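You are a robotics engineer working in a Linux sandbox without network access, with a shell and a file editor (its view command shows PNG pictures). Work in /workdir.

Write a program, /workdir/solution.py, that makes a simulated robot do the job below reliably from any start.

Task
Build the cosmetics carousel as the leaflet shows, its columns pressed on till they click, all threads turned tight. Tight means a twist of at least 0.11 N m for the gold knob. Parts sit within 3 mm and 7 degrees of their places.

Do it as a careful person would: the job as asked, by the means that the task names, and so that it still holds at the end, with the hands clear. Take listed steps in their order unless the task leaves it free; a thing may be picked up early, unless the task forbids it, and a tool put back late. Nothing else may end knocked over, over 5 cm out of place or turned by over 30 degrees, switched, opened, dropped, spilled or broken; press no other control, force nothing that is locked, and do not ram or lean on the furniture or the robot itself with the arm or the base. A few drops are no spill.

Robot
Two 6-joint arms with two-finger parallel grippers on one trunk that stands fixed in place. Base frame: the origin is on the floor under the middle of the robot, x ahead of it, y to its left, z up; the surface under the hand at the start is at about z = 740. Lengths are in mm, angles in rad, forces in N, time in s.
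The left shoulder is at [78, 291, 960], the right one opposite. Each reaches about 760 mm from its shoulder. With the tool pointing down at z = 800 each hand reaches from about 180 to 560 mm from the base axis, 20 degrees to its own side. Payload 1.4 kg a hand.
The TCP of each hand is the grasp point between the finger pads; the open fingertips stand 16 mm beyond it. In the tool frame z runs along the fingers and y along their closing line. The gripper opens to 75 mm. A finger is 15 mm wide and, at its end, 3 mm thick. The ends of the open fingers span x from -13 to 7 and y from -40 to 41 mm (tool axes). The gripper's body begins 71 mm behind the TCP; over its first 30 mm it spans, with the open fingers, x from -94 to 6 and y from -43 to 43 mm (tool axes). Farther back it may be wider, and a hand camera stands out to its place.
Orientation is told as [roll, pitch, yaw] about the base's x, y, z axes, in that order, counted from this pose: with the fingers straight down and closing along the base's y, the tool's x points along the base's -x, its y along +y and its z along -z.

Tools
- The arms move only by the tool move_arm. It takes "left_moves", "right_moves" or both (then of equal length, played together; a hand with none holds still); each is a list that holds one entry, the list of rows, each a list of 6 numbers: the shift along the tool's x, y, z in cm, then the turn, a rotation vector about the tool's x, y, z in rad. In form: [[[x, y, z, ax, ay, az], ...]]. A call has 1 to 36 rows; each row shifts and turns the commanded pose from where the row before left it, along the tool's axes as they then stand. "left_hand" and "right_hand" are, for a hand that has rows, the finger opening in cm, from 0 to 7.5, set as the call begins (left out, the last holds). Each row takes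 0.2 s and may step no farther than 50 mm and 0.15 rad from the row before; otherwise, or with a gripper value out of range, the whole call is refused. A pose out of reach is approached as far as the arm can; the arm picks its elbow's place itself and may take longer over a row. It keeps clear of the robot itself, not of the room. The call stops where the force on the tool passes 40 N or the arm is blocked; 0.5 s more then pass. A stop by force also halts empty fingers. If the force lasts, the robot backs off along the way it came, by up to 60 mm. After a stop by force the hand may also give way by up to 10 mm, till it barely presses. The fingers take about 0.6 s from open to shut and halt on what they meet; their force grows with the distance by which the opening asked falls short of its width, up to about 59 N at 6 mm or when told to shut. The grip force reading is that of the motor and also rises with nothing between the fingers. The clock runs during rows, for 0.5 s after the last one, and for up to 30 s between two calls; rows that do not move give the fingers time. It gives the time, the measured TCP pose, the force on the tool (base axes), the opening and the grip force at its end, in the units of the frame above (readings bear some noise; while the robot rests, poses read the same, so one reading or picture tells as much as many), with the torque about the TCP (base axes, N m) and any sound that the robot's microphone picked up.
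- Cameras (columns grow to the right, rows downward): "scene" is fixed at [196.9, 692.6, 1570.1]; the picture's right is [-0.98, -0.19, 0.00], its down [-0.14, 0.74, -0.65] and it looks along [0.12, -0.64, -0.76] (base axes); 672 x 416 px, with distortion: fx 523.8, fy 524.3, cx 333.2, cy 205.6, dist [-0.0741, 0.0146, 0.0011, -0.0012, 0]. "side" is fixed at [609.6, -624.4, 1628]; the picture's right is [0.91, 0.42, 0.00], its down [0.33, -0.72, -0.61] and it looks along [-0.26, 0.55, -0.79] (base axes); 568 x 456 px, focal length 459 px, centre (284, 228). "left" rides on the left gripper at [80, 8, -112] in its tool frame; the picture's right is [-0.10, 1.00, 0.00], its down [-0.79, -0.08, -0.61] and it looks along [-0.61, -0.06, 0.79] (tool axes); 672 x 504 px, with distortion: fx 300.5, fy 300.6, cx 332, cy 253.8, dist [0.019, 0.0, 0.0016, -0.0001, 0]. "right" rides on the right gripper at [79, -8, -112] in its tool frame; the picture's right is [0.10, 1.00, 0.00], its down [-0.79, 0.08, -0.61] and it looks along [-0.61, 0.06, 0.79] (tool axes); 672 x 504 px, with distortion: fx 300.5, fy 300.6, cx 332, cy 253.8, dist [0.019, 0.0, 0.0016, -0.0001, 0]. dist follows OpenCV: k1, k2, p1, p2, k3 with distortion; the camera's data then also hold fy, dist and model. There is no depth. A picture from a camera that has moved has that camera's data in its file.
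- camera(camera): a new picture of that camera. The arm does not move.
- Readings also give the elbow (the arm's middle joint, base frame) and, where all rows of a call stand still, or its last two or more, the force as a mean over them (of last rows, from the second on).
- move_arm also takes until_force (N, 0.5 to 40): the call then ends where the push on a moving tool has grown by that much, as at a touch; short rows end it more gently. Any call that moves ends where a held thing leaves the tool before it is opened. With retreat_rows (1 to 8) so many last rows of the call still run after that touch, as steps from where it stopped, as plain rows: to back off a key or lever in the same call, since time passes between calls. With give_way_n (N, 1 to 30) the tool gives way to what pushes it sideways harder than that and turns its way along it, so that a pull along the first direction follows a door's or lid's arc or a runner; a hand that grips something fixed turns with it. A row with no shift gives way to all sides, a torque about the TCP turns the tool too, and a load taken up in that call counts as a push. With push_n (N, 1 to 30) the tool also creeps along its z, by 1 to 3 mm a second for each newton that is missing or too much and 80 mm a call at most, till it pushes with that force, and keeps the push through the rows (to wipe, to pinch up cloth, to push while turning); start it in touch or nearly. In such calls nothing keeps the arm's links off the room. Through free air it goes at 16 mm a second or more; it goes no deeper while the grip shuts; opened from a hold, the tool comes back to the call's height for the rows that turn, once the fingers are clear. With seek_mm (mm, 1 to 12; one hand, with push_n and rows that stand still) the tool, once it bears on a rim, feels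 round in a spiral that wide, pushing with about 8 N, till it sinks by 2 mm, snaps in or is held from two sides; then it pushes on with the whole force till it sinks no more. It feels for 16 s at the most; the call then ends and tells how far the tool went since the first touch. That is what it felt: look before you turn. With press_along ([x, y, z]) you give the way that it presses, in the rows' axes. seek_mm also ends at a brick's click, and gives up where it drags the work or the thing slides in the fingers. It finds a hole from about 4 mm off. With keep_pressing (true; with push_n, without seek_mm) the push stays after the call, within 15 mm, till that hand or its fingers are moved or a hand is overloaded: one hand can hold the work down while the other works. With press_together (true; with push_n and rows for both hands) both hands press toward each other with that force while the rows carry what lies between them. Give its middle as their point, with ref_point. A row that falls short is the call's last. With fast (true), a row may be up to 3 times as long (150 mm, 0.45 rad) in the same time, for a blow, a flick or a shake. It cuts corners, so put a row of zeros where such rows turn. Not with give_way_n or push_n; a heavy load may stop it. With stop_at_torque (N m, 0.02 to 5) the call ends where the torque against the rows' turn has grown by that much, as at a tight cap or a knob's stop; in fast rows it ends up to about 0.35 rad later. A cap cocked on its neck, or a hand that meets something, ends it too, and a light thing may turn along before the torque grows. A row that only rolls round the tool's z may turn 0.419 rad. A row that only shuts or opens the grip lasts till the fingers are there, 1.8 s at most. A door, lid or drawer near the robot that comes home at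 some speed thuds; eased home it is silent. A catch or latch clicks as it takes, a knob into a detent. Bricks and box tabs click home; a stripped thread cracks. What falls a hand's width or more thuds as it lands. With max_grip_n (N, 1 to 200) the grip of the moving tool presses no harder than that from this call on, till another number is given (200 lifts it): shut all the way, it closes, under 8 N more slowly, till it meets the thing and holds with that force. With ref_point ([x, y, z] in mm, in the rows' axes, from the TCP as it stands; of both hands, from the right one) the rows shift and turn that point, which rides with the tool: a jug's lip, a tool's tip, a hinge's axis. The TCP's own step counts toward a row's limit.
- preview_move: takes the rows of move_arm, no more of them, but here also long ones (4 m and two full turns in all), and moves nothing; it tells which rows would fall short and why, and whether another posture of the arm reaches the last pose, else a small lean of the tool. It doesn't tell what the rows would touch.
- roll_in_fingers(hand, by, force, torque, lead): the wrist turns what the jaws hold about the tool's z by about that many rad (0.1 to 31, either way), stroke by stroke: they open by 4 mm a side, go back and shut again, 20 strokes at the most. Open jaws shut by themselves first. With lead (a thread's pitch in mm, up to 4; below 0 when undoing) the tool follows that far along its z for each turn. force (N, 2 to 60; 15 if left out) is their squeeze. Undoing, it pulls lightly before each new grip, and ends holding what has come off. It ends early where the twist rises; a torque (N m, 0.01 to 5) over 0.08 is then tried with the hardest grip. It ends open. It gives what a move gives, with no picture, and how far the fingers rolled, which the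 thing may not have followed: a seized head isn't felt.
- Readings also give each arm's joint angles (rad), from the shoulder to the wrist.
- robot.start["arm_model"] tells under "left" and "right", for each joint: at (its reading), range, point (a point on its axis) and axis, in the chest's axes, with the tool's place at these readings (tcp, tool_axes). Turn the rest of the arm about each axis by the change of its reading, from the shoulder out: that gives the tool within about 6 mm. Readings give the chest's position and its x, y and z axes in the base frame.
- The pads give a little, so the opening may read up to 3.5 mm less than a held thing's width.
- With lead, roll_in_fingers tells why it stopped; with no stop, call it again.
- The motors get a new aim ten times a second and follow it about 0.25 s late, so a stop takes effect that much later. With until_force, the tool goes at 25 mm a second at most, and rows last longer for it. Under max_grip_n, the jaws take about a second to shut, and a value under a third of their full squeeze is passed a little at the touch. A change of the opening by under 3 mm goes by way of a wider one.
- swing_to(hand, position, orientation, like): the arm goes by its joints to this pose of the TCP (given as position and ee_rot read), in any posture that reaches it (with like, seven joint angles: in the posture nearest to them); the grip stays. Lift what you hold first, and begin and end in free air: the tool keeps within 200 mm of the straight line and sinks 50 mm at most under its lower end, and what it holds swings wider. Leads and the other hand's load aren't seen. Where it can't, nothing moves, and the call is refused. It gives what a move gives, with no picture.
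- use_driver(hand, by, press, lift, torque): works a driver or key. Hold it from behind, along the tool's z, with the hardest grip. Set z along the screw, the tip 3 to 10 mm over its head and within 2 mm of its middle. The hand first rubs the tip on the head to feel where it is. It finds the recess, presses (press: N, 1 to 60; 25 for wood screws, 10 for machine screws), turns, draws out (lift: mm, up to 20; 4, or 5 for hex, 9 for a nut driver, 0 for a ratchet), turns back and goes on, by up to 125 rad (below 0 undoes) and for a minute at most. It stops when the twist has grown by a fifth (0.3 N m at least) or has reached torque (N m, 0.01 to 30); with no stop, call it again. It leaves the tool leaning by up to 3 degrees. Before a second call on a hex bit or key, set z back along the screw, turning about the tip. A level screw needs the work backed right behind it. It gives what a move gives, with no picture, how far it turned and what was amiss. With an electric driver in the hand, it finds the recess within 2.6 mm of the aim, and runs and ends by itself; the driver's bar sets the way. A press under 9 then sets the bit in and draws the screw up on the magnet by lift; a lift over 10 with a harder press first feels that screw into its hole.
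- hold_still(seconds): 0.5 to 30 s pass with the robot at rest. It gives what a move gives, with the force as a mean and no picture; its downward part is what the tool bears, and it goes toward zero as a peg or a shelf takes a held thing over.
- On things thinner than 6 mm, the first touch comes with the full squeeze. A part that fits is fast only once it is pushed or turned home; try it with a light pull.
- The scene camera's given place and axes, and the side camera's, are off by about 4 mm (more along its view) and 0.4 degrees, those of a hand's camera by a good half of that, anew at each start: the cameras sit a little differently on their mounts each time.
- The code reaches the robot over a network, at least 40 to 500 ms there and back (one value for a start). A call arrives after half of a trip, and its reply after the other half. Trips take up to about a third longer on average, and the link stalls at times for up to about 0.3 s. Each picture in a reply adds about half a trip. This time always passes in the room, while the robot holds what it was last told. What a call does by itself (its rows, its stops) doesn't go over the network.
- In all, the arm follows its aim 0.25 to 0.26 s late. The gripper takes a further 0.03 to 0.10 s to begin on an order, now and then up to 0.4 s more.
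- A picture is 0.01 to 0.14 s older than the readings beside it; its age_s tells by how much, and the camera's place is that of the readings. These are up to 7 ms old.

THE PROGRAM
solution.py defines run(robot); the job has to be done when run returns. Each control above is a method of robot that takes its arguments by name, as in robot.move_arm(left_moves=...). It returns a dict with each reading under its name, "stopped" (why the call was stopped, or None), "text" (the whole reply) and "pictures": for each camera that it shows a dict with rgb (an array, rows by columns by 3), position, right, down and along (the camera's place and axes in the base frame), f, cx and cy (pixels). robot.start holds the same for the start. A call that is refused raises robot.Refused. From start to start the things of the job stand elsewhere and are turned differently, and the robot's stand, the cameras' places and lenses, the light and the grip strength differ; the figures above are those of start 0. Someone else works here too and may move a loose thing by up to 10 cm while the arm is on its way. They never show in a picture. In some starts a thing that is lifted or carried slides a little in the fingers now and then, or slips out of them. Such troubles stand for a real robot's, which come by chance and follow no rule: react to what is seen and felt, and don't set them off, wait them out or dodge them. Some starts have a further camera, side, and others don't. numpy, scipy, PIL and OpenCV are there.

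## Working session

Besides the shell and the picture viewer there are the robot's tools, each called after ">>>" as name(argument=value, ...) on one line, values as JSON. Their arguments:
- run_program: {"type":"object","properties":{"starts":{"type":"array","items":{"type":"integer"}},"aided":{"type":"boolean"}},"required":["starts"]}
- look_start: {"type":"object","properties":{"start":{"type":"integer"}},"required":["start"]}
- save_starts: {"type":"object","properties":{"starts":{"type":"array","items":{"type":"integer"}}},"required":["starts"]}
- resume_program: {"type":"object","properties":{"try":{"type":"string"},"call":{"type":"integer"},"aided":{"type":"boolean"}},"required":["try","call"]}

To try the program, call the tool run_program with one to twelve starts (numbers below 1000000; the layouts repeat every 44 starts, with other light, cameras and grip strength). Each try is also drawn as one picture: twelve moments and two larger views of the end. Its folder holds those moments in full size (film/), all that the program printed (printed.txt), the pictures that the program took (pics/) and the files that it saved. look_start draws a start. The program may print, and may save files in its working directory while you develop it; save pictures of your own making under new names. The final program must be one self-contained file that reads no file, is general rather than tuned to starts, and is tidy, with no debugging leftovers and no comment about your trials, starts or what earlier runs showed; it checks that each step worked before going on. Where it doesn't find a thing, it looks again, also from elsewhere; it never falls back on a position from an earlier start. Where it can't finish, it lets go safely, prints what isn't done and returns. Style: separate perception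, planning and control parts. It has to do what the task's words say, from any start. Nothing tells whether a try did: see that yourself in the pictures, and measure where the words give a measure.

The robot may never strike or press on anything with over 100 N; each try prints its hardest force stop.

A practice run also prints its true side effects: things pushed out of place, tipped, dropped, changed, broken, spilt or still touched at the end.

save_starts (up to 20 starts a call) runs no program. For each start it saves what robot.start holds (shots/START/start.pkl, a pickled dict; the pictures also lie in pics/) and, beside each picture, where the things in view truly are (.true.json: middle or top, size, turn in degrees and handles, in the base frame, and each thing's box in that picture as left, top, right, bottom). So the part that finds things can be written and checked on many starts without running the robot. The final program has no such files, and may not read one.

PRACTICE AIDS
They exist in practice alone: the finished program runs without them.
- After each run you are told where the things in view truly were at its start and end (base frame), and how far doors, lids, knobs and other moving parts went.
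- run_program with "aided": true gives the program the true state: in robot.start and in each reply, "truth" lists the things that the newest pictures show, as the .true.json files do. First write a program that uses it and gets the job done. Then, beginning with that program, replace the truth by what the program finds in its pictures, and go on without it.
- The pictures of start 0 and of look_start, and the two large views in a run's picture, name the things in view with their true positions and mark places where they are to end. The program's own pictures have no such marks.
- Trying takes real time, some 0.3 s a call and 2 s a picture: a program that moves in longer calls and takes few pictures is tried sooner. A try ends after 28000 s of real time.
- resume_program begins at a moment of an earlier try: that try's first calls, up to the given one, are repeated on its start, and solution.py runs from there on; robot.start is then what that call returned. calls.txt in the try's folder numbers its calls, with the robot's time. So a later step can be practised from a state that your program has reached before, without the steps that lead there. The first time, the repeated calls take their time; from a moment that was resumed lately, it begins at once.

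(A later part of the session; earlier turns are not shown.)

>>> run_program(starts=[8811,8816,8822,8838,8839,8814,8823,8824,8826,8829,8832,8841])

```text
start 8811: the simulator could not run this start; take another

start 8816: the program ran to its end; ended at 1521 s after 704 calls; force stops 0; side effects: org tall is still touched; picture: runs/017_start8816/film.png
truly, at the start (base frame, mm): carousel foot middle [423.0, -119.0, 766.0], turned 6.0 degrees; glide ring middle [344.0, -340.0, 752.0], turned -166.0 degrees; large round tray middle [499.0, 134.0, 764.0], turned -88.0 degrees; medium round tray middle [531.0, -428.0, 764.0], turned -153.0 degrees; small round tray middle [299.0, 181.0, 764.0], turned 73.0 degrees; brush plate middle [354.0, -463.0, 763.0], turned 17.0 degrees; tall divider middle [278.0, 37.0, 781.0], turned 2.0 degrees; tall divider middle [279.0, 3.0, 781.0], turned 2.0 degrees; tall divider middle [280.0, -31.0, 781.0], turned 2.0 degrees; tall divider middle [281.0, -65.0, 781.0], turned 2.0 degrees; low divider middle [285.0, -173.0, 769.0], turned 2.0 degrees; low divider middle [286.0, -207.0, 769.0], turned 2.0 degrees; low divider middle [287.0, -241.0, 769.0], turned 2.0 degrees; low divider middle [288.0, -275.0, 769.0], turned 2.0 degrees; long bamboo column middle [452.0, -302.0, 787.0], turned -115.0 degrees; short bamboo column middle [619.0, -179.0, 753.0], turned -57.0 degrees
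truly, at the end (base frame, mm): carousel foot middle [423.0, -119.0, 766.0], turned 6.0 degrees; glide ring middle [423.0, -119.0, 768.0], turned -141.0 degrees; large round tray middle [423.0, -119.0, 788.0], turned -101.0 degrees; medium round tray middle [423.0, -119.0, 875.0], turned 166.0 degrees; small round tray middle [423.0, -119.0, 931.0], turned -17.0 degrees; brush plate middle [423.0, -119.0, 986.0], turned -20.0 degrees; tall divider middle [433.0, -70.0, 805.0], turned 79.0 degrees; tall divider middle [473.0, -129.0, 805.0], turned -12.0 degrees; tall divider middle [413.0, -167.0, 805.0], turned 79.0 degrees; tall divider middle [375.0, -109.0, 805.0], turned -11.0 degrees; low divider middle [386.0, -110.0, 879.0], turned -14.0 degrees; low divider middle [414.0, -157.0, 879.0], turned 76.0 degrees; low divider middle [461.0, -129.0, 879.0], turned -14.0 degrees; low divider middle [433.0, -82.0, 879.0], turned 76.0 degrees; long bamboo column middle [423.0, -119.0, 832.0], turned -101.0 degrees; short bamboo column middle [423.0, -119.0, 959.0], turned -17.0 degrees
Trying again: the left arm stopped: stopped in row 14 (left hand): the held thing left the tool; the commanded pose is now the measured one.
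CAPPED
real 6031 cpu 160 sim 1521

start 8822: the simulator could not run this start; take another

start 8838: the program did not end by itself; ended at 143 s after 54 calls; force stops 0; side effects: none; picture: runs/017_start8838/film.png
truly, at the start (base frame, mm): carousel foot middle [583.0, -15.0, 766.0], turned -170.0 degrees; glide ring middle [480.0, -185.0, 752.0], turned -90.0 degrees; large round tray middle [598.0, 254.0, 764.0], turned -139.0 degrees; medium round tray middle [626.0, -293.0, 764.0], turned -122.0 degrees; small round tray middle [398.0, 228.0, 764.0], turned -87.0 degrees; brush plate middle [421.0, -338.0, 763.0], turned -6.0 degrees; tall divider middle [385.0, 136.0, 781.0], turned 0.0 degrees; tall divider middle [385.0, 102.0, 781.0], turned 0.0 degrees; tall divider middle [385.0, 68.0, 781.0], turned 0.0 degrees; tall divider middle [385.0, 34.0, 781.0], turned 0.0 degrees; low divider middle [385.0, -74.0, 769.0], turned 0.0 degrees; low divider middle [385.0, -108.0, 769.0], turned 0.0 degrees; low divider middle [385.0, -142.0, 769.0], turned 0.0 degrees; low divider middle [385.0, -176.0, 769.0], turned 0.0 degrees; long bamboo column middle [565.0, 97.0, 787.0], turned -157.0 degrees; short bamboo column middle [721.0, -153.0, 754.0], turned -173.0 degrees
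truly, at the end (base frame, mm): carousel foot middle [583.0, -15.0, 766.0], turned -170.0 degrees; glide ring middle [583.0, -15.0, 768.0], turned -74.0 degrees; large round tray middle [598.0, 254.0, 764.0], turned -139.0 degrees; medium round tray middle [626.0, -293.0, 764.0], turned -122.0 degrees; small round tray middle [398.0, 228.0, 764.0], turned -87.0 degrees; brush plate middle [421.0, -338.0, 763.0], turned -6.0 degrees; tall divider middle [385.0, 136.0, 781.0], turned 0.0 degrees; tall divider middle [385.0, 102.0, 781.0], turned 0.0 degrees; tall divider middle [385.0, 68.0, 781.0], turned 0.0 degrees; tall divider middle [385.0, 34.0, 781.0], turned 0.0 degrees; low divider middle [385.0, -74.0, 769.0], turned 0.0 degrees; low divider middle [385.0, -108.0, 769.0], turned 0.0 degrees; low divider middle [385.0, -142.0, 769.0], turned 0.0 degrees; low divider middle [385.0, -176.0, 769.0], turned 0.0 degrees; long bamboo column middle [565.0, 97.0, 787.0], turned -157.0 degrees; short bamboo column middle [721.0, -153.0, 754.0], turned 180.0 degrees

start 8839: the simulator could not run this start; take another

start 8814: the program ran to its end; ended at 1659 s after 726 calls; force stops 0; side effects: org knob is still touched; org tall is still touched; org dish is still touched; picture: runs/017_start8814/film.png
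truly, at the start (base frame, mm): carousel foot middle [365.0, -130.0, 766.0], turned -90.0 degrees; glide ring middle [537.0, -320.0, 752.0], turned -135.0 degrees; large round tray middle [443.0, 157.0, 764.0], turned -175.0 degrees; medium round tray middle [486.0, -466.0, 764.0], turned -178.0 degrees; small round tray middle [270.0, 226.0, 764.0], turned 180.0 degrees; brush plate middle [216.0, -399.0, 763.0], turned 36.0 degrees; tall divider middle [235.0, 36.0, 781.0], turned 0.0 degrees; tall divider middle [235.0, 2.0, 781.0], turned 0.0 degrees; tall divider middle [235.0, -32.0, 781.0], turned 0.0 degrees; tall divider middle [235.0, -66.0, 781.0], turned 0.0 degrees; low divider middle [235.0, -174.0, 769.0], turned 0.0 degrees; low divider middle [235.0, -208.0, 769.0], turned 0.0 degrees; low divider middle [235.0, -242.0, 769.0], turned 0.0 degrees; low divider middle [235.0, -276.0, 769.0], turned 0.0 degrees; long bamboo column middle [411.0, 23.0, 787.0], turned -83.0 degrees; short bamboo column middle [564.0, -131.0, 764.0], turned -11.0 degrees
truly, at the end (base frame, mm): carousel foot middle [365.0, -130.0, 766.0], turned -90.0 degrees; glide ring middle [366.0, -130.0, 768.0], turned -96.0 degrees; large round tray middle [365.0, -129.0, 788.0], turned 93.0 degrees; medium round tray middle [365.0, -129.0, 875.0], turned -179.0 degrees; small round tray middle [365.0, -129.0, 931.0], turned 88.0 degrees; brush plate middle [365.0, -129.0, 986.0], turned -5.0 degrees; tall divider middle [368.0, -179.0, 805.0], turned 93.0 degrees; tall divider middle [363.0, -80.0, 805.0], turned 94.0 degrees; tall divider middle [416.0, -127.0, 805.0], turned 3.0 degrees; tall divider middle [317.0, -132.0, 805.0], turned 3.0 degrees; low divider middle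 [326.0, -130.0, 879.0], turned 1.0 degrees; low divider middle [405.0, -129.0, 879.0], turned 1.0 degrees; low divider middle [365.0, -91.0, 879.0], turned 91.0 degrees; low divider middle [366.0, -168.0, 879.0], turned -89.0 degrees; long bamboo column middle [365.0, -129.0, 832.0], turned -87.0 degrees; short bamboo column middle [365.0, -129.0, 959.0], turned -92.0 degrees
Trying again: the low divider can't be lined up.
Trying again: the right arm stopped: out of reach.
Trying again: the right arm stopped: out of reach.
Trying again: the right arm stopped: out of reach.
CAPPED
real 6007 cpu 143 sim 1659

start 8823: the program ran to its end; ended at 1507 s after 627 calls; force stops 0; side effects: org knob is still touched; org tall is still touched; org dish is still touched; picture: runs/017_start8823/film.png
truly, at the start (base frame, mm): carousel foot middle [430.0, -142.0, 766.0], turned -89.0 degrees; glide ring middle [392.0, -279.0, 752.0], turned -170.0 degrees; large round tray middle [490.0, 158.0, 764.0], turned 111.0 degrees; medium round tray middle [525.0, -395.0, 764.0], turned -89.0 degrees; small round tray middle [285.0, 171.0, 764.0], turned -107.0 degrees; brush plate middle [301.0, -456.0, 763.0], turned 158.0 degrees; tall divider middle [296.0, 22.0, 781.0], turned 1.0 degrees; tall divider middle [297.0, -12.0, 781.0], turned 1.0 degrees; tall divider middle [298.0, -46.0, 781.0], turned 1.0 degrees; tall divider middle [298.0, -80.0, 781.0], turned 1.0 degrees; low divider middle [301.0, -188.0, 769.0], turned 1.0 degrees; low divider middle [301.0, -222.0, 769.0], turned 1.0 degrees; low divider middle [302.0, -256.0, 769.0], turned 1.0 degrees; low divider middle [303.0, -290.0, 769.0], turned 1.0 degrees; long bamboo column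 middle [420.0, -32.0, 787.0], turned 63.0 degrees; short bamboo column middle [323.0, -333.0, 772.0], turned 62.0 degrees
truly, at the end (base frame, mm): carousel foot middle [430.0, -142.0, 766.0], turned -89.0 degrees; large round tray middle [430.0, -142.0, 788.0], turned 80.0 degrees; medium round tray middle [430.0, -142.0, 875.0], turned -104.0 degrees; small round tray middle [430.0, -142.0, 931.0], turned 163.0 degrees; brush plate middle [429.0, -142.0, 986.0], turned -109.0 degrees; tall divider middle [480.0, -151.0, 805.0], turned -10.0 degrees; tall divider middle [439.0, -92.0, 805.0], turned 80.0 degrees; tall divider middle [421.0, -191.0, 805.0], turned 80.0 degrees; tall divider middle [382.0, -133.0, 805.0], turned -10.0 degrees; low divider middle [392.0, -133.0, 879.0], turned -14.0 degrees; low divider middle [421.0, -180.0, 879.0], turned 76.0 degrees; low divider middle [468.0, -152.0, 879.0], turned -14.0 degrees; low divider middle [440.0, -104.0, 879.0], turned 76.0 degrees; long bamboo column middle [430.0, -142.0, 832.0], turned -11.0 degrees; short bamboo column middle [429.0, -142.0, 959.0], turned 74.0 degrees; short bamboo column middle [430.0, -142.0, 903.0], turned 76.0 degrees
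CAPPED
real 6012 cpu 143 sim 1507

start 8824: the program ran to its end; ended at 1589 s after 729 calls; force stops 0; side effects: org tall is still touched; picture: runs/017_start8824/film.png
truly, at the start (base frame, mm): carousel foot middle [520.0, 17.0, 766.0], turned -90.0 degrees; glide ring middle [371.0, -207.0, 752.0], turned 143.0 degrees; large round tray middle [595.0, 329.0, 764.0], turned -27.0 degrees; medium round tray middle [645.0, -276.0, 764.0], turned 2.0 degrees; small round tray middle [382.0, 342.0, 764.0], turned -1.0 degrees; brush plate middle [486.0, -250.0, 763.0], turned 12.0 degrees; tall divider middle [389.0, 182.0, 781.0], turned 0.0 degrees; tall divider middle [389.0, 148.0, 781.0], turned 0.0 degrees; tall divider middle [389.0, 114.0, 781.0], turned 0.0 degrees; tall divider middle [390.0, 80.0, 781.0], turned 0.0 degrees; low divider middle [390.0, -28.0, 769.0], turned 0.0 degrees; low divider middle [390.0, -62.0, 769.0], turned 0.0 degrees; low divider middle [391.0, -96.0, 769.0], turned 0.0 degrees; low divider middle [391.0, -130.0, 769.0], turned 0.0 degrees; long bamboo column middle [642.0, -164.0, 787.0], turned -80.0 degrees; short bamboo column middle [606.0, -117.0, 772.0], turned 27.0 degrees
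truly, at the end (base frame, mm): carousel foot middle [521.0, 17.0, 766.0], turned -90.0 degrees; glide ring middle [521.0, 17.0, 768.0], turned 150.0 degrees; large round tray middle [521.0, 17.0, 788.0], turned 11.0 degrees; medium round tray middle [521.0, 17.0, 875.0], turned 8.0 degrees; small round tray middle [521.0, 17.0, 931.0], turned 5.0 degrees; brush plate middle [521.0, 17.0, 986.0], turned 3.0 degrees; tall divider middle [530.0, -33.0, 805.0], turned -79.0 degrees; tall divider middle [570.0, 26.0, 805.0], turned 11.0 degrees; tall divider middle [512.0, 65.0, 805.0], turned -79.0 degrees; tall divider middle [470.0, 7.0, 805.0], turned 11.0 degrees; low divider middle [483.0, 11.0, 879.0], turned 8.0 degrees; low divider middle [515.0, 55.0, 879.0], turned -82.0 degrees; low divider middle [560.0, 22.0, 879.0], turned 8.0 degrees; low divider middle [526.0, -22.0, 879.0], turned -82.0 degrees; long bamboo column middle [521.0, 17.0, 832.0], turned -79.0 degrees; short bamboo column middle [521.0, 17.0, 959.0], turned 6.0 degrees
Trying again: the small tray is not where it was.
Trying again: the gold knob is not where it was.
CAPPED
real 6004 cpu 150 sim 1589

start 8826: the simulator could not run this start; take another

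start 8829: the simulator could not run this start; take another

start 8832: the program ran to its end; ended at 1682 s after 731 calls; force stops 0; side effects: org tall is still touched; picture: runs/017_start8832/film.png
truly, at the start (base frame, mm): carousel foot middle [515.0, -31.0, 766.0], turned -89.0 degrees; glide ring middle [516.0, -155.0, 752.0], turned -170.0 degrees; large round tray middle [599.0, 230.0, 764.0], turned 165.0 degrees; medium round tray middle [609.0, -284.0, 764.0], turned -89.0 degrees; small round tray middle [414.0, 287.0, 764.0], turned -178.0 degrees; brush plate middle [388.0, -323.0, 763.0], turned -39.0 degrees; tall divider middle [382.0, 133.0, 781.0], turned 1.0 degrees; tall divider middle [383.0, 99.0, 781.0], turned 1.0 degrees; tall divider middle [383.0, 65.0, 781.0], turned 1.0 degrees; tall divider middle [384.0, 31.0, 781.0], turned 1.0 degrees; low divider middle [386.0, -77.0, 769.0], turned 1.0 degrees; low divider middle [386.0, -111.0, 769.0], turned 1.0 degrees; low divider middle [387.0, -145.0, 769.0], turned 1.0 degrees; low divider middle [388.0, -179.0, 769.0], turned 1.0 degrees; long bamboo column middle [626.0, 72.0, 787.0], turned 45.0 degrees; short bamboo column middle [694.0, -46.0, 772.0], turned 22.0 degrees
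truly, at the end (base frame, mm): carousel foot middle [515.0, -30.0, 766.0], turned -89.0 degrees; glide ring middle [516.0, -30.0, 768.0], turned -86.0 degrees; large round tray middle [516.0, -30.0, 788.0], turned 174.0 degrees; medium round tray middle [516.0, -30.0, 875.0], turned -99.0 degrees; small round tray middle [516.0, -30.0, 931.0], turned 168.0 degrees; brush plate middle [516.0, -30.0, 986.0], turned -15.0 degrees; tall divider middle [521.0, 19.0, 805.0], turned 85.0 degrees; tall divider middle [566.0, -36.0, 805.0], turned -6.0 degrees; tall divider middle [511.0, -79.0, 805.0], turned 84.0 degrees; tall divider middle [467.0, -25.0, 805.0], turned -6.0 degrees; low divider middle [476.0, -24.0, 879.0], turned -9.0 degrees; low divider middle [510.0, -69.0, 879.0], turned 81.0 degrees; low divider middle [556.0, -36.0, 879.0], turned -9.0 degrees; low divider middle [522.0, 8.0, 879.0], turned 81.0 degrees; long bamboo column middle [516.0, -30.0, 832.0], turned 84.0 degrees; short bamboo column middle [516.0, -30.0, 903.0], turned -9.0 degrees
Trying again: the fingers did not close on the glide ring.
Trying again: the glide ring is not where it was.
CAPPED
real 6000 cpu 136 sim 1682

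start 8841: the simulator could not run this start; take another
```

```bash
cd /workdir; ls runs | tail -30; ls runs/017_start8811 runs/017_start8838 runs/017_start8816; cat dev/hooks.py; wc -l dev/src/*; free -m; df -h /workdir
```

```text
015_start50
015_start51
015_start52
015_start53
015_start54
015_start65
016_start4411
016_start4412
016_start4413
016_start4416
016_start4417
016_start4418
016_start4419
016_start4420
016_start4422
016_start4437
016_start4438
016_start4439
017_start8811
017_start8814
017_start8816
017_start8822
017_start8823
017_start8824
017_start8826
017_start8829
017_start8832
017_start8838
017_start8839
017_start8841
runs/017_start8811:
ck30.pkl
ck50.pkl
pics
printed.txt
solution.py
trace.txt

runs/017_start8816:
calls.txt
ck108.pkl
ck139.pkl
ck169.pkl
ck210.pkl
ck232.pkl
ck252.pkl
ck287.pkl
ck30.pkl
ck322.pkl
ck358.pkl
ck386.pkl
ck417.pkl
ck443.pkl
ck50.pkl
ck516.pkl
ck539.pkl
ck612.pkl
ck75.pkl
film
film.png
log.pkl
pics
printed.txt
solution.py
trace.txt

runs/017_start8838:
calls.txt
ck30.pkl
ck54.pkl
film
film.png
pics
printed.txt
solution.py
trace.txt

# ---- development hooks ----
import pickle, time, traceback
np.set_printoptions(precision=2, suppress=True, linewidth=190)
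LOG = []; T0 = time.time(); CAP = 6000
class Spy:
    def __init__(s, r): s.r = r; s.start = r.start; s.Refused = r.Refused; s.n = 0; s.clock = 0; s.truth = r.start.get('truth'); s.note('start', {}, r.start)
    def note(s, name, kw, out):
        o = {k: v for k, v in out.items() if k not in ('pictures', 'arm_model') and (k != 'text' or name != 'move_arm')}
        o['pictures'] = {c: {k: v for k, v in p.items() if k != 'rgb'} for c, p in (out.get('pictures') or {}).items()}
        s.clock = out.get('clock', s.clock); s.truth = out.get('truth') or s.truth
        LOG.append(dict(n=s.n, call=name, kw={k: v for k, v in kw.items() if 'moves' not in k}, out=o))
    def __getattr__(s, name):
        def f(**kw):
            if time.time() - T0 > CAP: raise TimeoutError
            out = getattr(s.r, name)(**kw); s.n += 1; s.note(name, kw, out); return out
        return f
def _wrap(cls, name, after):
    old = getattr(cls, name)
    def new(self, *a, **k):
        out = old(self, *a, **k); after(self, out, *a, **k); return out
    setattr(cls, name, new)
_wrap(Arm, 'play', lambda s, o, *a, **k: LOG[-1].update(side=s.side, q=s.q.copy(), aim=s.aim.copy(), aims=np.array(a[0])))
_wrap(Arm, 'follow', lambda s, o, *a, **k: LOG[-1].update(follow=1, trim=s.friction_trim.copy(), slack=s.slack.copy()))
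_wrap(Arm, 'picture', lambda s, o: LOG[-1].update(side=s.side, q=s.q.copy(), aim=s.aim.copy(), slack=s.slack.copy(), gap=s.gap))

def _ab(t): return ''.join(w[0] for w in t.kind.name.split()) + str((t.state.start - 84) // 6)
def _say(*a): _OUT.write(f'{SPY.n} {SPY.clock:.0f}s ' + ' '.join(str(x) for x in a) + '\n'); _OUT.flush()
_OUT = open('trace.txt', 'w')
_wrap(Scene, 'track', lambda s, o, v, t, *a, **k: setattr(t, '_fit', (o.support, o.shown, o.spread)))
def _state(sc):
    return dict(things=[(t.pose, t.holder, t.base and sc.things.index(t.base), t.seat, t.seen, t.misses) for t in sc.things], err={k: (l.mount, l.errors) for k, l in sc.linkages.items()},
                mat=sc.mat and (sc.mat[0].boxes[0], sc.mat[1]), arms={k: {n: getattr(a, n) for n in ('q', 'aim', 'slack', 'gap', 'load', 'friction_trim', 'pulse_trim')} for k, a in sc.arms.items()})
BASE_ = [None]
_wrap(Job, "next_joint", lambda s, o: BASE_.__setitem__(0, o and o.base))
def _looked(s, o, side):
    LOG[-1].update(state=_state(s.scene), cov=s.scene.covariance.astype(np.float32))
    _say('  look', side[0], ' '.join(f"{_ab(t)}{'*' if t.holder else ''}{'' if t.seen else '!'}:{t._fit[0]*100:.0f}/{t._fit[1]*100:.0f}" for t in s.scene.things if t.pose is not None and (t.holder or t.misses or t is BASE_[0])))
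_wrap(Hands, 'look', _looked)
_KNOWN = ('stops so far', 'left_', 'right_', 'left joints allow', 'right joints allow', 'clock', 'stopped', 'text', 'pictures', 'truth', 'chest', 'arm_model')
def _read(s, o, r):
    s.force = np.array(r[s.side + '_ft_force']); s.torque = np.array(r[s.side + '_wrist_torque'])
    x = {k: v for k, v in r.items() if not k.startswith(_KNOWN)}
    if x or r.get('stopped'): _say('  REPLY', x, r.get('stopped'))
_wrap(Arm, 'read', _read)
_wrap(Planner, 'last_turns', lambda s, o, *a: _say('  turns', (o[[1, 3, 4, 5]] * 1e3).round(1)))
_wrap(Hands, 'short_of', lambda s, o, t, *a: _say('  short', round(o, 1), s.arms[t.holder].force))
_wrap(Arm, 'press', lambda s, o, q, f: _say('  press', round(norm(f)), s.force))
_wrap(Arm, 'grip', lambda s, o, *a, **k: _say('  grip', a, s.gap))
_wrap(Scene, 'follow_slide', lambda s, o, v, t: _say('SLIDE', t.seen))
_la = Hands.watch
def _lac(s, t):
    p = t.pose; _la(s, t); _say('ACROSS', t.seen, twist_between(p, t.pose) * [1, 1, 1, 57, 57, 57])
Hands.watch = _lac
_lo = Arm.lower
def _low(s, a, tol):
    g = s.q[1] + a; n = SPY.n; _lo(s, a, tol); _say('  low', *[round((g - e['q'][1]) / tol * 1.2, 1) for e in LOG[n + 1:]])
Arm.lower = _low
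_wrap(Belief, 'spin', lambda s, o, t, a: _say('SPIN', round(a * 57)))
_wrap(Arm, 'stroke', lambda s, o, *a: _say('TOR', round(o * 100)))
_wrap(Hands, 'turn_knob', lambda s, o, side, k, *a: _say('KNOB', round(s.screwed, 1), '!' * (not k.seen), origin(inverse(k.base.pose) @ k.pose) - [0, 0, KNOB_SEAT]))
_clasp = Hands.clasp
def _cl(s, t, o, *a):
    _say('TRANSFER', _ab(t), origin(t.pose).round(), o.side[0], o.width, 'tilt', round(np.degrees(np.pi - lean_of(t.pose @ o.grip))), f'skew{o.skew}' * bool(o.skew), f'roll{o.roll}' * bool(o.roll), 'via' * (o.stopover is not None)); return _clasp(s, t, o, *a)
Hands.clasp = _cl
_wrap(Trouble, '__init__', lambda s, o, *a: _say('TROUBLE', *a))
_wrap(Scene, 'search', lambda s, o, ts, v: len(ts) == 1 and _say('SEARCH', _ab(ts[0]), None if ts[0].lost else (origin(ts[0].pose).round(), round(lean_of(ts[0].pose), 1))))
def _ck(tag):
    pickle.dump(dict(_state(JOB.scene), cov=JOB.scene.covariance), open(f'ck{SPY.n}.pkl', 'wb')); _say('CHECKPOINT', tag)
def _pushed(s, o, side, t):
    _say('OK', twist_between(np.eye(4), inverse(t.base.pose @ t.seat) @ t.pose) * [1, 1, 1, 57, 57, 57]); _ck(_ab(t))
_wrap(Hands, 'check_seat', _pushed)
_wrap(Hands, 'survey', lambda s, o: _ck('survey lost: ' + ' '.join(_ab(t) for t in s.scene.things if t.lost)))
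_wrap(Job, '__init__', lambda s, o, r: globals().update(JOB=s))
_run = run
def run(robot):
    global SPY
    t0 = time.time(); SPY = Spy(robot)
    try: _run(SPY)
    except TimeoutError: print('CAPPED')
    except Exception: traceback.print_exc()
    pickle.dump(LOG, open('log.pkl', 'wb')); print('real', round(time.time() - t0), 'cpu', round(time.process_time()), 'sim', round(SPY.clock))
   127 dev/src/a_geometry.py
   123 dev/src/b_arm.py
   266 dev/src/c_parts.py
   686 dev/src/d_perception.py
   397 dev/src/e_planning.py
   616 dev/src/f_control.py
   233 dev/src/g_job.py
  2448 total
               total        used        free      shared  buff/cache   available
Mem:            3984         360        3456          13         398        3624
Swap:              0           0           0
Filesystem      Size  Used Avail Use% Mounted on
/dev/vda        252G  4.9G   77G   7% /
```

```bash
cd /workdir; cat dev/src/a_geometry.py dev/src/b_arm.py
```

```text
"""Builds the cosmetics carousel with two soft arms and their hand cameras.

The file has these parts: geometry, the arms' model, the parts' model, perception, planning,
control, and the job itself. Lengths are in mm, angles in rad, forces in N. A pose is a 4 x 4
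matrix; a twist is a shift and a rotation vector that move a pose about its own origin.
"""
import itertools
from collections import Counter
from contextlib import contextmanager, suppress
from dataclasses import dataclass, replace

import cv2
import numpy as np
from scipy.sparse.csgraph import dijkstra
from scipy.spatial.distance import cdist
from scipy.spatial.transform import Rotation

# ======================================================================================
# Geometry
# ======================================================================================

X, Y, Z = 0, 1, 2
UP = np.array([0.0, 0.0, 1.0])
QUARTER = np.pi / 2


def norm(v):
    return np.sqrt(np.sum(np.square(v), axis=-1))


def unit(v):
    return v / (norm(v)[..., None] + 1e-12)


def wrapped(angle, period=2 * np.pi):
    return (angle + period / 2) % period - period / 2


def grid(*axes):
    """Every combination of the given values, as one flat array for each axis."""
    return [a.ravel() for a in np.meshgrid(*axes, indexing="ij")]


def turn(axis, angle):
    angle = np.asarray(angle, float)
    pose = np.tile(np.eye(4), angle.shape + (1, 1))
    i, j = (axis + 1) % 3, (axis + 2) % 3
    pose[..., i, i] = pose[..., j, j] = np.cos(angle)
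    pose[..., j, i] = np.sin(angle)
    pose[..., i, j] = -pose[..., j, i]
    return pose


def shift(by):
    by = np.asarray(by, float)
    pose = np.tile(np.eye(4), by.shape[:-1] + (1, 1))
    pose[..., :3, 3] = by
    return pose


def rise(height):
    return shift(np.multiply.outer(height, UP))


def inverse(pose):
    return np.linalg.inv(pose)


def origin(pose):
    return pose[..., :3, 3]


def placed(pose, points):
    """Points of a body (n x 3) at its pose, or at each of several poses."""
    return np.asarray(points) @ np.swapaxes(pose[..., :3, :3], -1, -2) + pose[..., None, :3, 3]


def twisted(pose, twist):
    twist = np.array(twist, float)
    moved = shift(origin(pose) + twist[..., :3])
    moved[..., :3, :3] = Rotation.from_rotvec(twist[..., 3:]).as_matrix() @ pose[..., :3, :3]
    return moved


def twist_between(start, end):
    rotation = end[..., :3, :3] @ np.swapaxes(start[..., :3, :3], -1, -2)
    return np.concatenate([origin(end) - origin(start),
                           Rotation.from_matrix(rotation).as_rotvec()], axis=-1)


def lever(centre, point):
    """Maps a body's twist about centre to the same motion told about point."""
    matrix = np.eye(6)
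    matrix[:3, 3:] = np.cross(np.eye(3), point - centre).T
    return matrix


def axes_of(pose):
    """Maps a twist in the pose's own axes to the axes that the pose is given in."""
    return np.kron(np.eye(2), pose[:3, :3])


def yaw_of(pose):
    return np.arctan2(pose[..., 1, 0], pose[..., 0, 0])


def lean_of(pose):
    return np.arccos(np.clip(pose[..., 2, 2], -1, 1))


def spun(pose, centre, angle):
    """The pose turned about the upright line through centre."""
    return shift(centre) @ turn(Z, angle) @ shift(-centre) @ pose


def turned_like(pose, other, period):
    """The pose turned about its own z by whole periods, or freely if period is 0, to be like other."""
    relative = inverse(pose) @ other
    angle = np.arctan2(relative[1, 0] - relative[0, 1], relative[0, 0] + relative[1, 1])
    return pose @ turn(Z, np.round(angle / period) * period if period else angle)


def pointing(heading, tilt):
    """A tool's turn: fingers down, then tilted toward the heading, with a level closing line."""
    return turn(Z, heading) @ turn(Y, np.pi - np.asarray(tilt))


# ======================================================================================
# The arms' model
# ======================================================================================

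SIDES = {"left": 1, "right": -1}
OTHER = {"left": "right", "right": "left"}
JOINT_LOW = np.array([-2.0, -1.2, 0.34, -1.535, -1.535, -2.059])
JOINT_HIGH = np.array([2.0, 2.05, 2.9, 1.535, 1.535, 2.059])
ELBOW_OFFSET = 60.0
PAD = np.array([-0.5, 0, 9.5])  # the point between the fingertips that takes hold, in the tool's axes
MID_PAD = np.array([-2, 0, 5])  # the same for a thing that may roll between the fingers
STIFFNESS = np.array([80.0, 80.0, 80.0, 10.0, 10.0, 10.0])  # N m per rad

# The ways in which a real arm differs from its readings, and how large these tend to be.
BASE, ZERO, LINK, TOOL, SAG, PLAY, MOUNT, DRIFT = (
    slice(a, b) for a, b in itertools.pairwise([0, 6, 12, 15, 18, 24, 30, 36, 42]))
ERROR_MEAN = np.r_[0, 0, 0, 0, -0.014, 0, np.zeros(12), np.array([0, 0.8, 0.7, 6, 5.5, 0]) / 1e3,
                   np.array([1.2, 0.8, 0.8, 1.3, 1.2, 0.8]) / 1e3, np.zeros(12)]
ERROR_SPREAD = np.r_[11, 4, 4, 0.004, 0.007, 0, np.array([10, 10, 14, 40, 25, 50]) / 1e3,
                     1.2, 1.2, 1.2, 2, 2, 3, np.array([0, 0.4, 0.4, 2, 3, 0]) / 1e3,
                     np.full(6, 0.8e-3), 2, 2, 3, np.full(3, 0.005),
                     np.array([1, 0.8, 0.8, 1.5, 1.5, 1.5]) / 1e3]

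# Balls that enclose the robot: (x, z, radius) along a finger, and (x, y, z, radius) on each link.
FINGER_BALLS = np.array([(4.5, 13.8, 3), (-5.5, 13.8, 3), (4, 7, 3), (-11, 7, 3), (3.5, -2, 3.5), (-7, -2, 3.5),
                         (-17, -2, 3.5), (2, -16, 4.5), (-13, -16, 4.5), (-27, -16, 4.5), (-2, -38, 8),
                         (-21, -38, 8), (-39, -38, 8), (-5, -60, 12), (-30, -60, 12), (-54, -60, 12)])
LINK_BALLS = {
    1: [(0, 0, z, 45) for z in (160, 212, 264)],
    2: [(-ELBOW_OFFSET, 0, z, 40) for z in range(0, 246, 49)],
    3: [(0, 0, 74, 40), (-62, 0, 74, 40)],
    6: [(x, y, -86, 17) for x in (-9, -32, -56, -79) for y in (-28, 0, 28)]
       + [(-87, y, -78, 9) for y in (-36, -14, 14, 36)] + [(-1, y, -78, 9) for y in (-36, 36)]
       + [(-44, 0, -122, 36), (50, 0, -120, 12), (85, 8, -119, 21), (85, -8, -119, 21)],
}


def gravity_load(q):
    """The torque that the arm's own weight puts on each joint, in N m."""
    fore = q[..., 1] + q[..., 2]
    pitch = fore + q[..., 3]
    load = np.zeros(np.shape(q))
    load[..., 4] = 0.65 * np.cos(pitch) * np.sin(q[..., 4])
    load[..., 3] = (1.06 + 0.65 * np.cos(q[..., 4])) * np.sin(pitch)
    load[..., 2] = load[..., 3] + 5.04 * np.sin(fore) - 1.23 * np.cos(fore)
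    load[..., 1] = load[..., 2] + 8.54 * np.sin(q[..., 1])
    return load


def joint_room(q):
    """How far the joints stay from their limits; negative beyond them or out of reach."""
    return np.nan_to_num(np.minimum(q - JOINT_LOW, JOINT_HIGH - q).min(axis=-1), nan=-1.0)


class Linkage:
    """Where an arm's links are for given joint readings. Without errors: as the robot reads it."""

    def __init__(self, side, mount=np.eye(4), errors=np.zeros(len(ERROR_MEAN))):
        self.side, self.mount, self.errors = side, mount, errors
        self.base = twisted(shift([60, 300 * SIDES[side], 960]), errors[BASE])
        self.upper, self.fore, self.wrist = np.array([264, 245, 74.3]) + errors[LINK]
        self.hand = np.array([44, 0, 166]) + errors[TOOL]

    def corrected(self, change):
        return Linkage(self.side, self.mount, self.errors + change)

    def bend(self, q):
        return self.errors[ZERO] + self.errors[DRIFT] + self.errors[SAG] * gravity_load(q)

    def frames(self, q, slack=0.0):
        """The poses of the six links and the tool. slack tells which way each gear last drove."""
        q = np.moveaxis(q + self.bend(q) - self.errors[PLAY] * slack, -1, 0)
        steps = [self.base @ turn(Z, q[0]), shift([20, 0, 0]) @ turn(Y, q[1]),
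                 rise(self.upper) @ turn(Y, q[2]),
                 shift([-ELBOW_OFFSET, 0, self.fore]) @ turn(Y, q[3]),
                 rise(self.wrist) @ turn(X, q[4]), turn(Z, q[5]), shift(self.hand)]
        return list(itertools.accumulate(steps, np.matmul))

    def tool(self, q, slack=0.0):
        return self.frames(q, slack)[-1]

    def camera(self, q, slack=0.0):
        return self.tool(q, slack) @ twisted(self.mount, self.errors[MOUNT])

    def jacobian(self, q, point):
        """The twist of the tool about a point for a turn of each joint."""
        columns = []
        for frame, axis in zip(self.frames(q), (Z, Y, Y, Y, X, Z)):
            columns.append(np.r_[np.cross(frame[:3, axis], point - origin(frame)), frame[:3, axis]])
        return np.transpose(columns)

    def solve(self, pose):
        """The joint readings at which the tool has this pose; NaN where it is out of reach."""
        wrist = inverse(self.base) @ pose @ shift(-self.hand)
        x, y, z = np.moveaxis(origin(wrist), -1, 0)
        azimuth = np.arctan2(y, x)
        m = turn(Z, -azimuth) @ wrist
        pitch = np.arctan2(m[..., 0, 2], m[..., 2, 2]) % (2 * np.pi)
        out, up = np.hypot(x, y) - 20 - self.wrist * np.sin(pitch), z - self.wrist * np.cos(pitch)
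        fore = np.hypot(ELBOW_OFFSET, self.fore)
        cosine = (out ** 2 + up ** 2 - self.upper ** 2 - fore ** 2) / (2 * self.upper * fore)
        fold = np.arccos(np.where(np.abs(cosine) <= 1, cosine, np.nan))
        shoulder = np.arctan2(out, up) - np.arctan2(fore * np.sin(fold), self.upper + fore * cosine)
        elbow = fold + np.arctan2(ELBOW_OFFSET, self.fore)
        q = np.stack([azimuth, shoulder, elbow, pitch - shoulder - elbow,
                      -np.arcsin(np.clip(m[..., 1, 2], -1, 1)),
                      np.arctan2(m[..., 1, 0], m[..., 1, 1])], axis=-1)
        return q - self.bend(q - self.bend(q))


def robot_balls(linkage, q, gap, load=None):
    """The centres and radii of balls round an arm and what it holds."""
    x, z, radius = FINGER_BALLS.T
    hand = [np.c_[x, side * (gap / 2 + radius), z, radius] for side in (1, -1)]
    if load:
        points = placed(load.pose, np.r_[load.shape.corners, load.shape.inside][::2])
        hand.append(np.c_[points, np.full(len(points), 0.15 * load.shape.size)])
    balls = [(link, np.array(b, float)) for link, b in [*LINK_BALLS.items(), (6, np.vstack(hand))]]
    frames = linkage.frames(q)
    return (np.concatenate([placed(frames[link], b[:, :3]) for link, b in balls], axis=-2),
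            np.concatenate([b[:, 3] for _, b in balls]))
```

```bash
cd /workdir; for r in 8811 8822 8839 8826 8829 8841 8838; do echo == $r; ls -la --time-style=full-iso runs/017_start$r | awk '{print $5,$7,$9}' | tr '\n' ';' | cut -c1-500; echo; cat runs/017_start$r/printed.txt | tail -5; tail -5 runs/017_start$r/trace.txt; done
```

```text
== 8811
  ;4096 21:10:31.555770112 .;4096 21:04:36.415755133 ..;4096 21:13:47.455778375 .link;340316 21:08:59.967766249 ck30.pkl;340469 21:10:31.557458589 ck50.pkl;4096 21:13:43.703778216 pics;0 21:03:45.931001243 printed.txt;132484 21:03:45.538512852 solution.py;879 21:13:43.911778225 trace.txt;

60 170s   grip (0, 200) 13.0
62 172s   look l f0!:0/0 lt1*:75/92
66 186s   look l f0!:0/0 lt1*:77/92
69 193s   look l f0!:0/0 lt1*:78/92
69 193s   turns [11.5 -9.   8.9 -0.4]
== 8822
  ;4096 21:10:24.199769802 .;4096 21:04:36.415755133 ..;4096 21:13:34.487777828 .link;340316 21:08:25.680844245 ck30.pkl;340519 21:10:24.204513680 ck59.pkl;4096 21:13:34.483777828 pics;50 21:08:54.091766001 printed.txt;132484 21:03:11.301693184 solution.py;1161 21:13:34.659777835 trace.txt;

Trying again: the glide ring is not where it was.
65 192s   grip (0, 200) 20.9
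67 195s   look r f0!:100/14 sc18*:63/56
71 210s   press 2 [0.3 0.  1.1]
73 214s   grip (38.8,) 39.3
75 217s   look r f0:97/28
== 8839
  ;4096 21:13:38.295777988 .;4096 21:04:36.415755133 ..;4096 21:13:47.259778366 .link;340318 21:08:11.983452128 ck30.pkl;340466 21:09:36.510868377 ck52.pkl;340631 21:13:38.300714788 ck85.pkl;4096 21:13:37.807777968 pics;0 21:03:12.661524697 printed.txt;132484 21:03:12.242124047 solution.py;1412 21:13:38.300714788 trace.txt;

81 200s   press 8 [-0.5  0.7  5.7]
83 204s   grip (31.1,) 31.1
85 206s   look l f0!:0/0
85 206s OK [-0.63  0.25  0.13 -0.05 -0.01  0.08]
85 206s CHECKPOINT lt1
== 8826
  ;4096 21:12:58.379776305 .;4096 21:04:36.415755133 ..;4096 21:20:16.123794768 .link;340316 21:09:11.878605239 ck30.pkl;340570 21:12:58.384584468 ck53.pkl;4096 21:13:36.407777909 pics;0 21:04:36.872136419 printed.txt;132484 21:04:36.420740486 solution.py;896 21:13:36.527777914 trace.txt;

55 155s TRANSFER sc17 [627.   4. 748.] l 22 tilt 53   via
58 162s   look l f0:96/61
59 168s   turns [  2.1 -10.1  -5.8  -3.5]
62 172s   grip (0, 200) 21.0
64 175s   look l f0!:100/21 sc17*:85/76
== 8829
  ;4096 21:10:25.551769859 .;4096 21:04:36.415755133 ..;4096 21:20:15.991794762 .link;340315 21:06:45.479819136 ck30.pkl;340536 21:08:16.802713565 ck51.pkl;340727 21:10:25.553899485 ck91.pkl;4096 21:13:41.755778134 pics;0 21:03:11.055751532 printed.txt;132484 21:03:10.716101955 solution.py;2010 21:13:42.083778148 trace.txt;

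112 246s   turns [ 9.   2.3 -1.1  1.5]
114 250s   turns [ 9.3  2.3 -2.7  1.8]
115 250s   look l lt1:64/87 td8*:72/76
116 250s   look r lt1:87/71 td8*:93/52
116 250s   turns [ 9.1  1.5 -1.9  1. ]
== 8841
  ;4096 21:13:10.151776801 .;4096 21:04:36.415755133 ..;4096 21:20:17.131794811 .link;340316 21:09:18.167900987 ck30.pkl;340588 21:13:10.155367607 ck50.pkl;4096 21:13:44.787778262 pics;0 21:04:29.968244401 printed.txt;132484 21:04:29.622212723 solution.py;776 21:13:45.095778275 trace.txt;

52 154s TRANSFER lt1 [584. 254. 748.] l 14 tilt 37   
55 160s   look l f0!:0/0
56 164s   turns [-1.5 -5.7 -4.2 -6.7]
58 168s   grip (0, 200) 13.0
60 171s   look l f0!:0/0 lt1*:81/88
== 8838
  ;4096 21:13:08.283776722 .;4096 21:04:36.415755133 ..;998 00:00:00.000000000 calls.txt;340316 21:09:03.319338237 ck30.pkl;340533 21:10:45.963770720 ck54.pkl;4096 21:13:08.267776722 film;1335518 00:00:00.000000000 film.png;4096 21:12:56.031776206 pics;0 21:03:50.939753215 printed.txt;132484 21:03:50.564170707 solution.py;731 21:10:45.963770720 trace.txt;

50 138s   press 4 [3.7 2.  2.1]
52 140s   grip (74.8,) 74.8
54 143s   look r f0:97/93
54 143s OK [-0.48 -0.21 -0.25  0.29 -0.47  0.08]
54 143s CHECKPOINT gr15
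```

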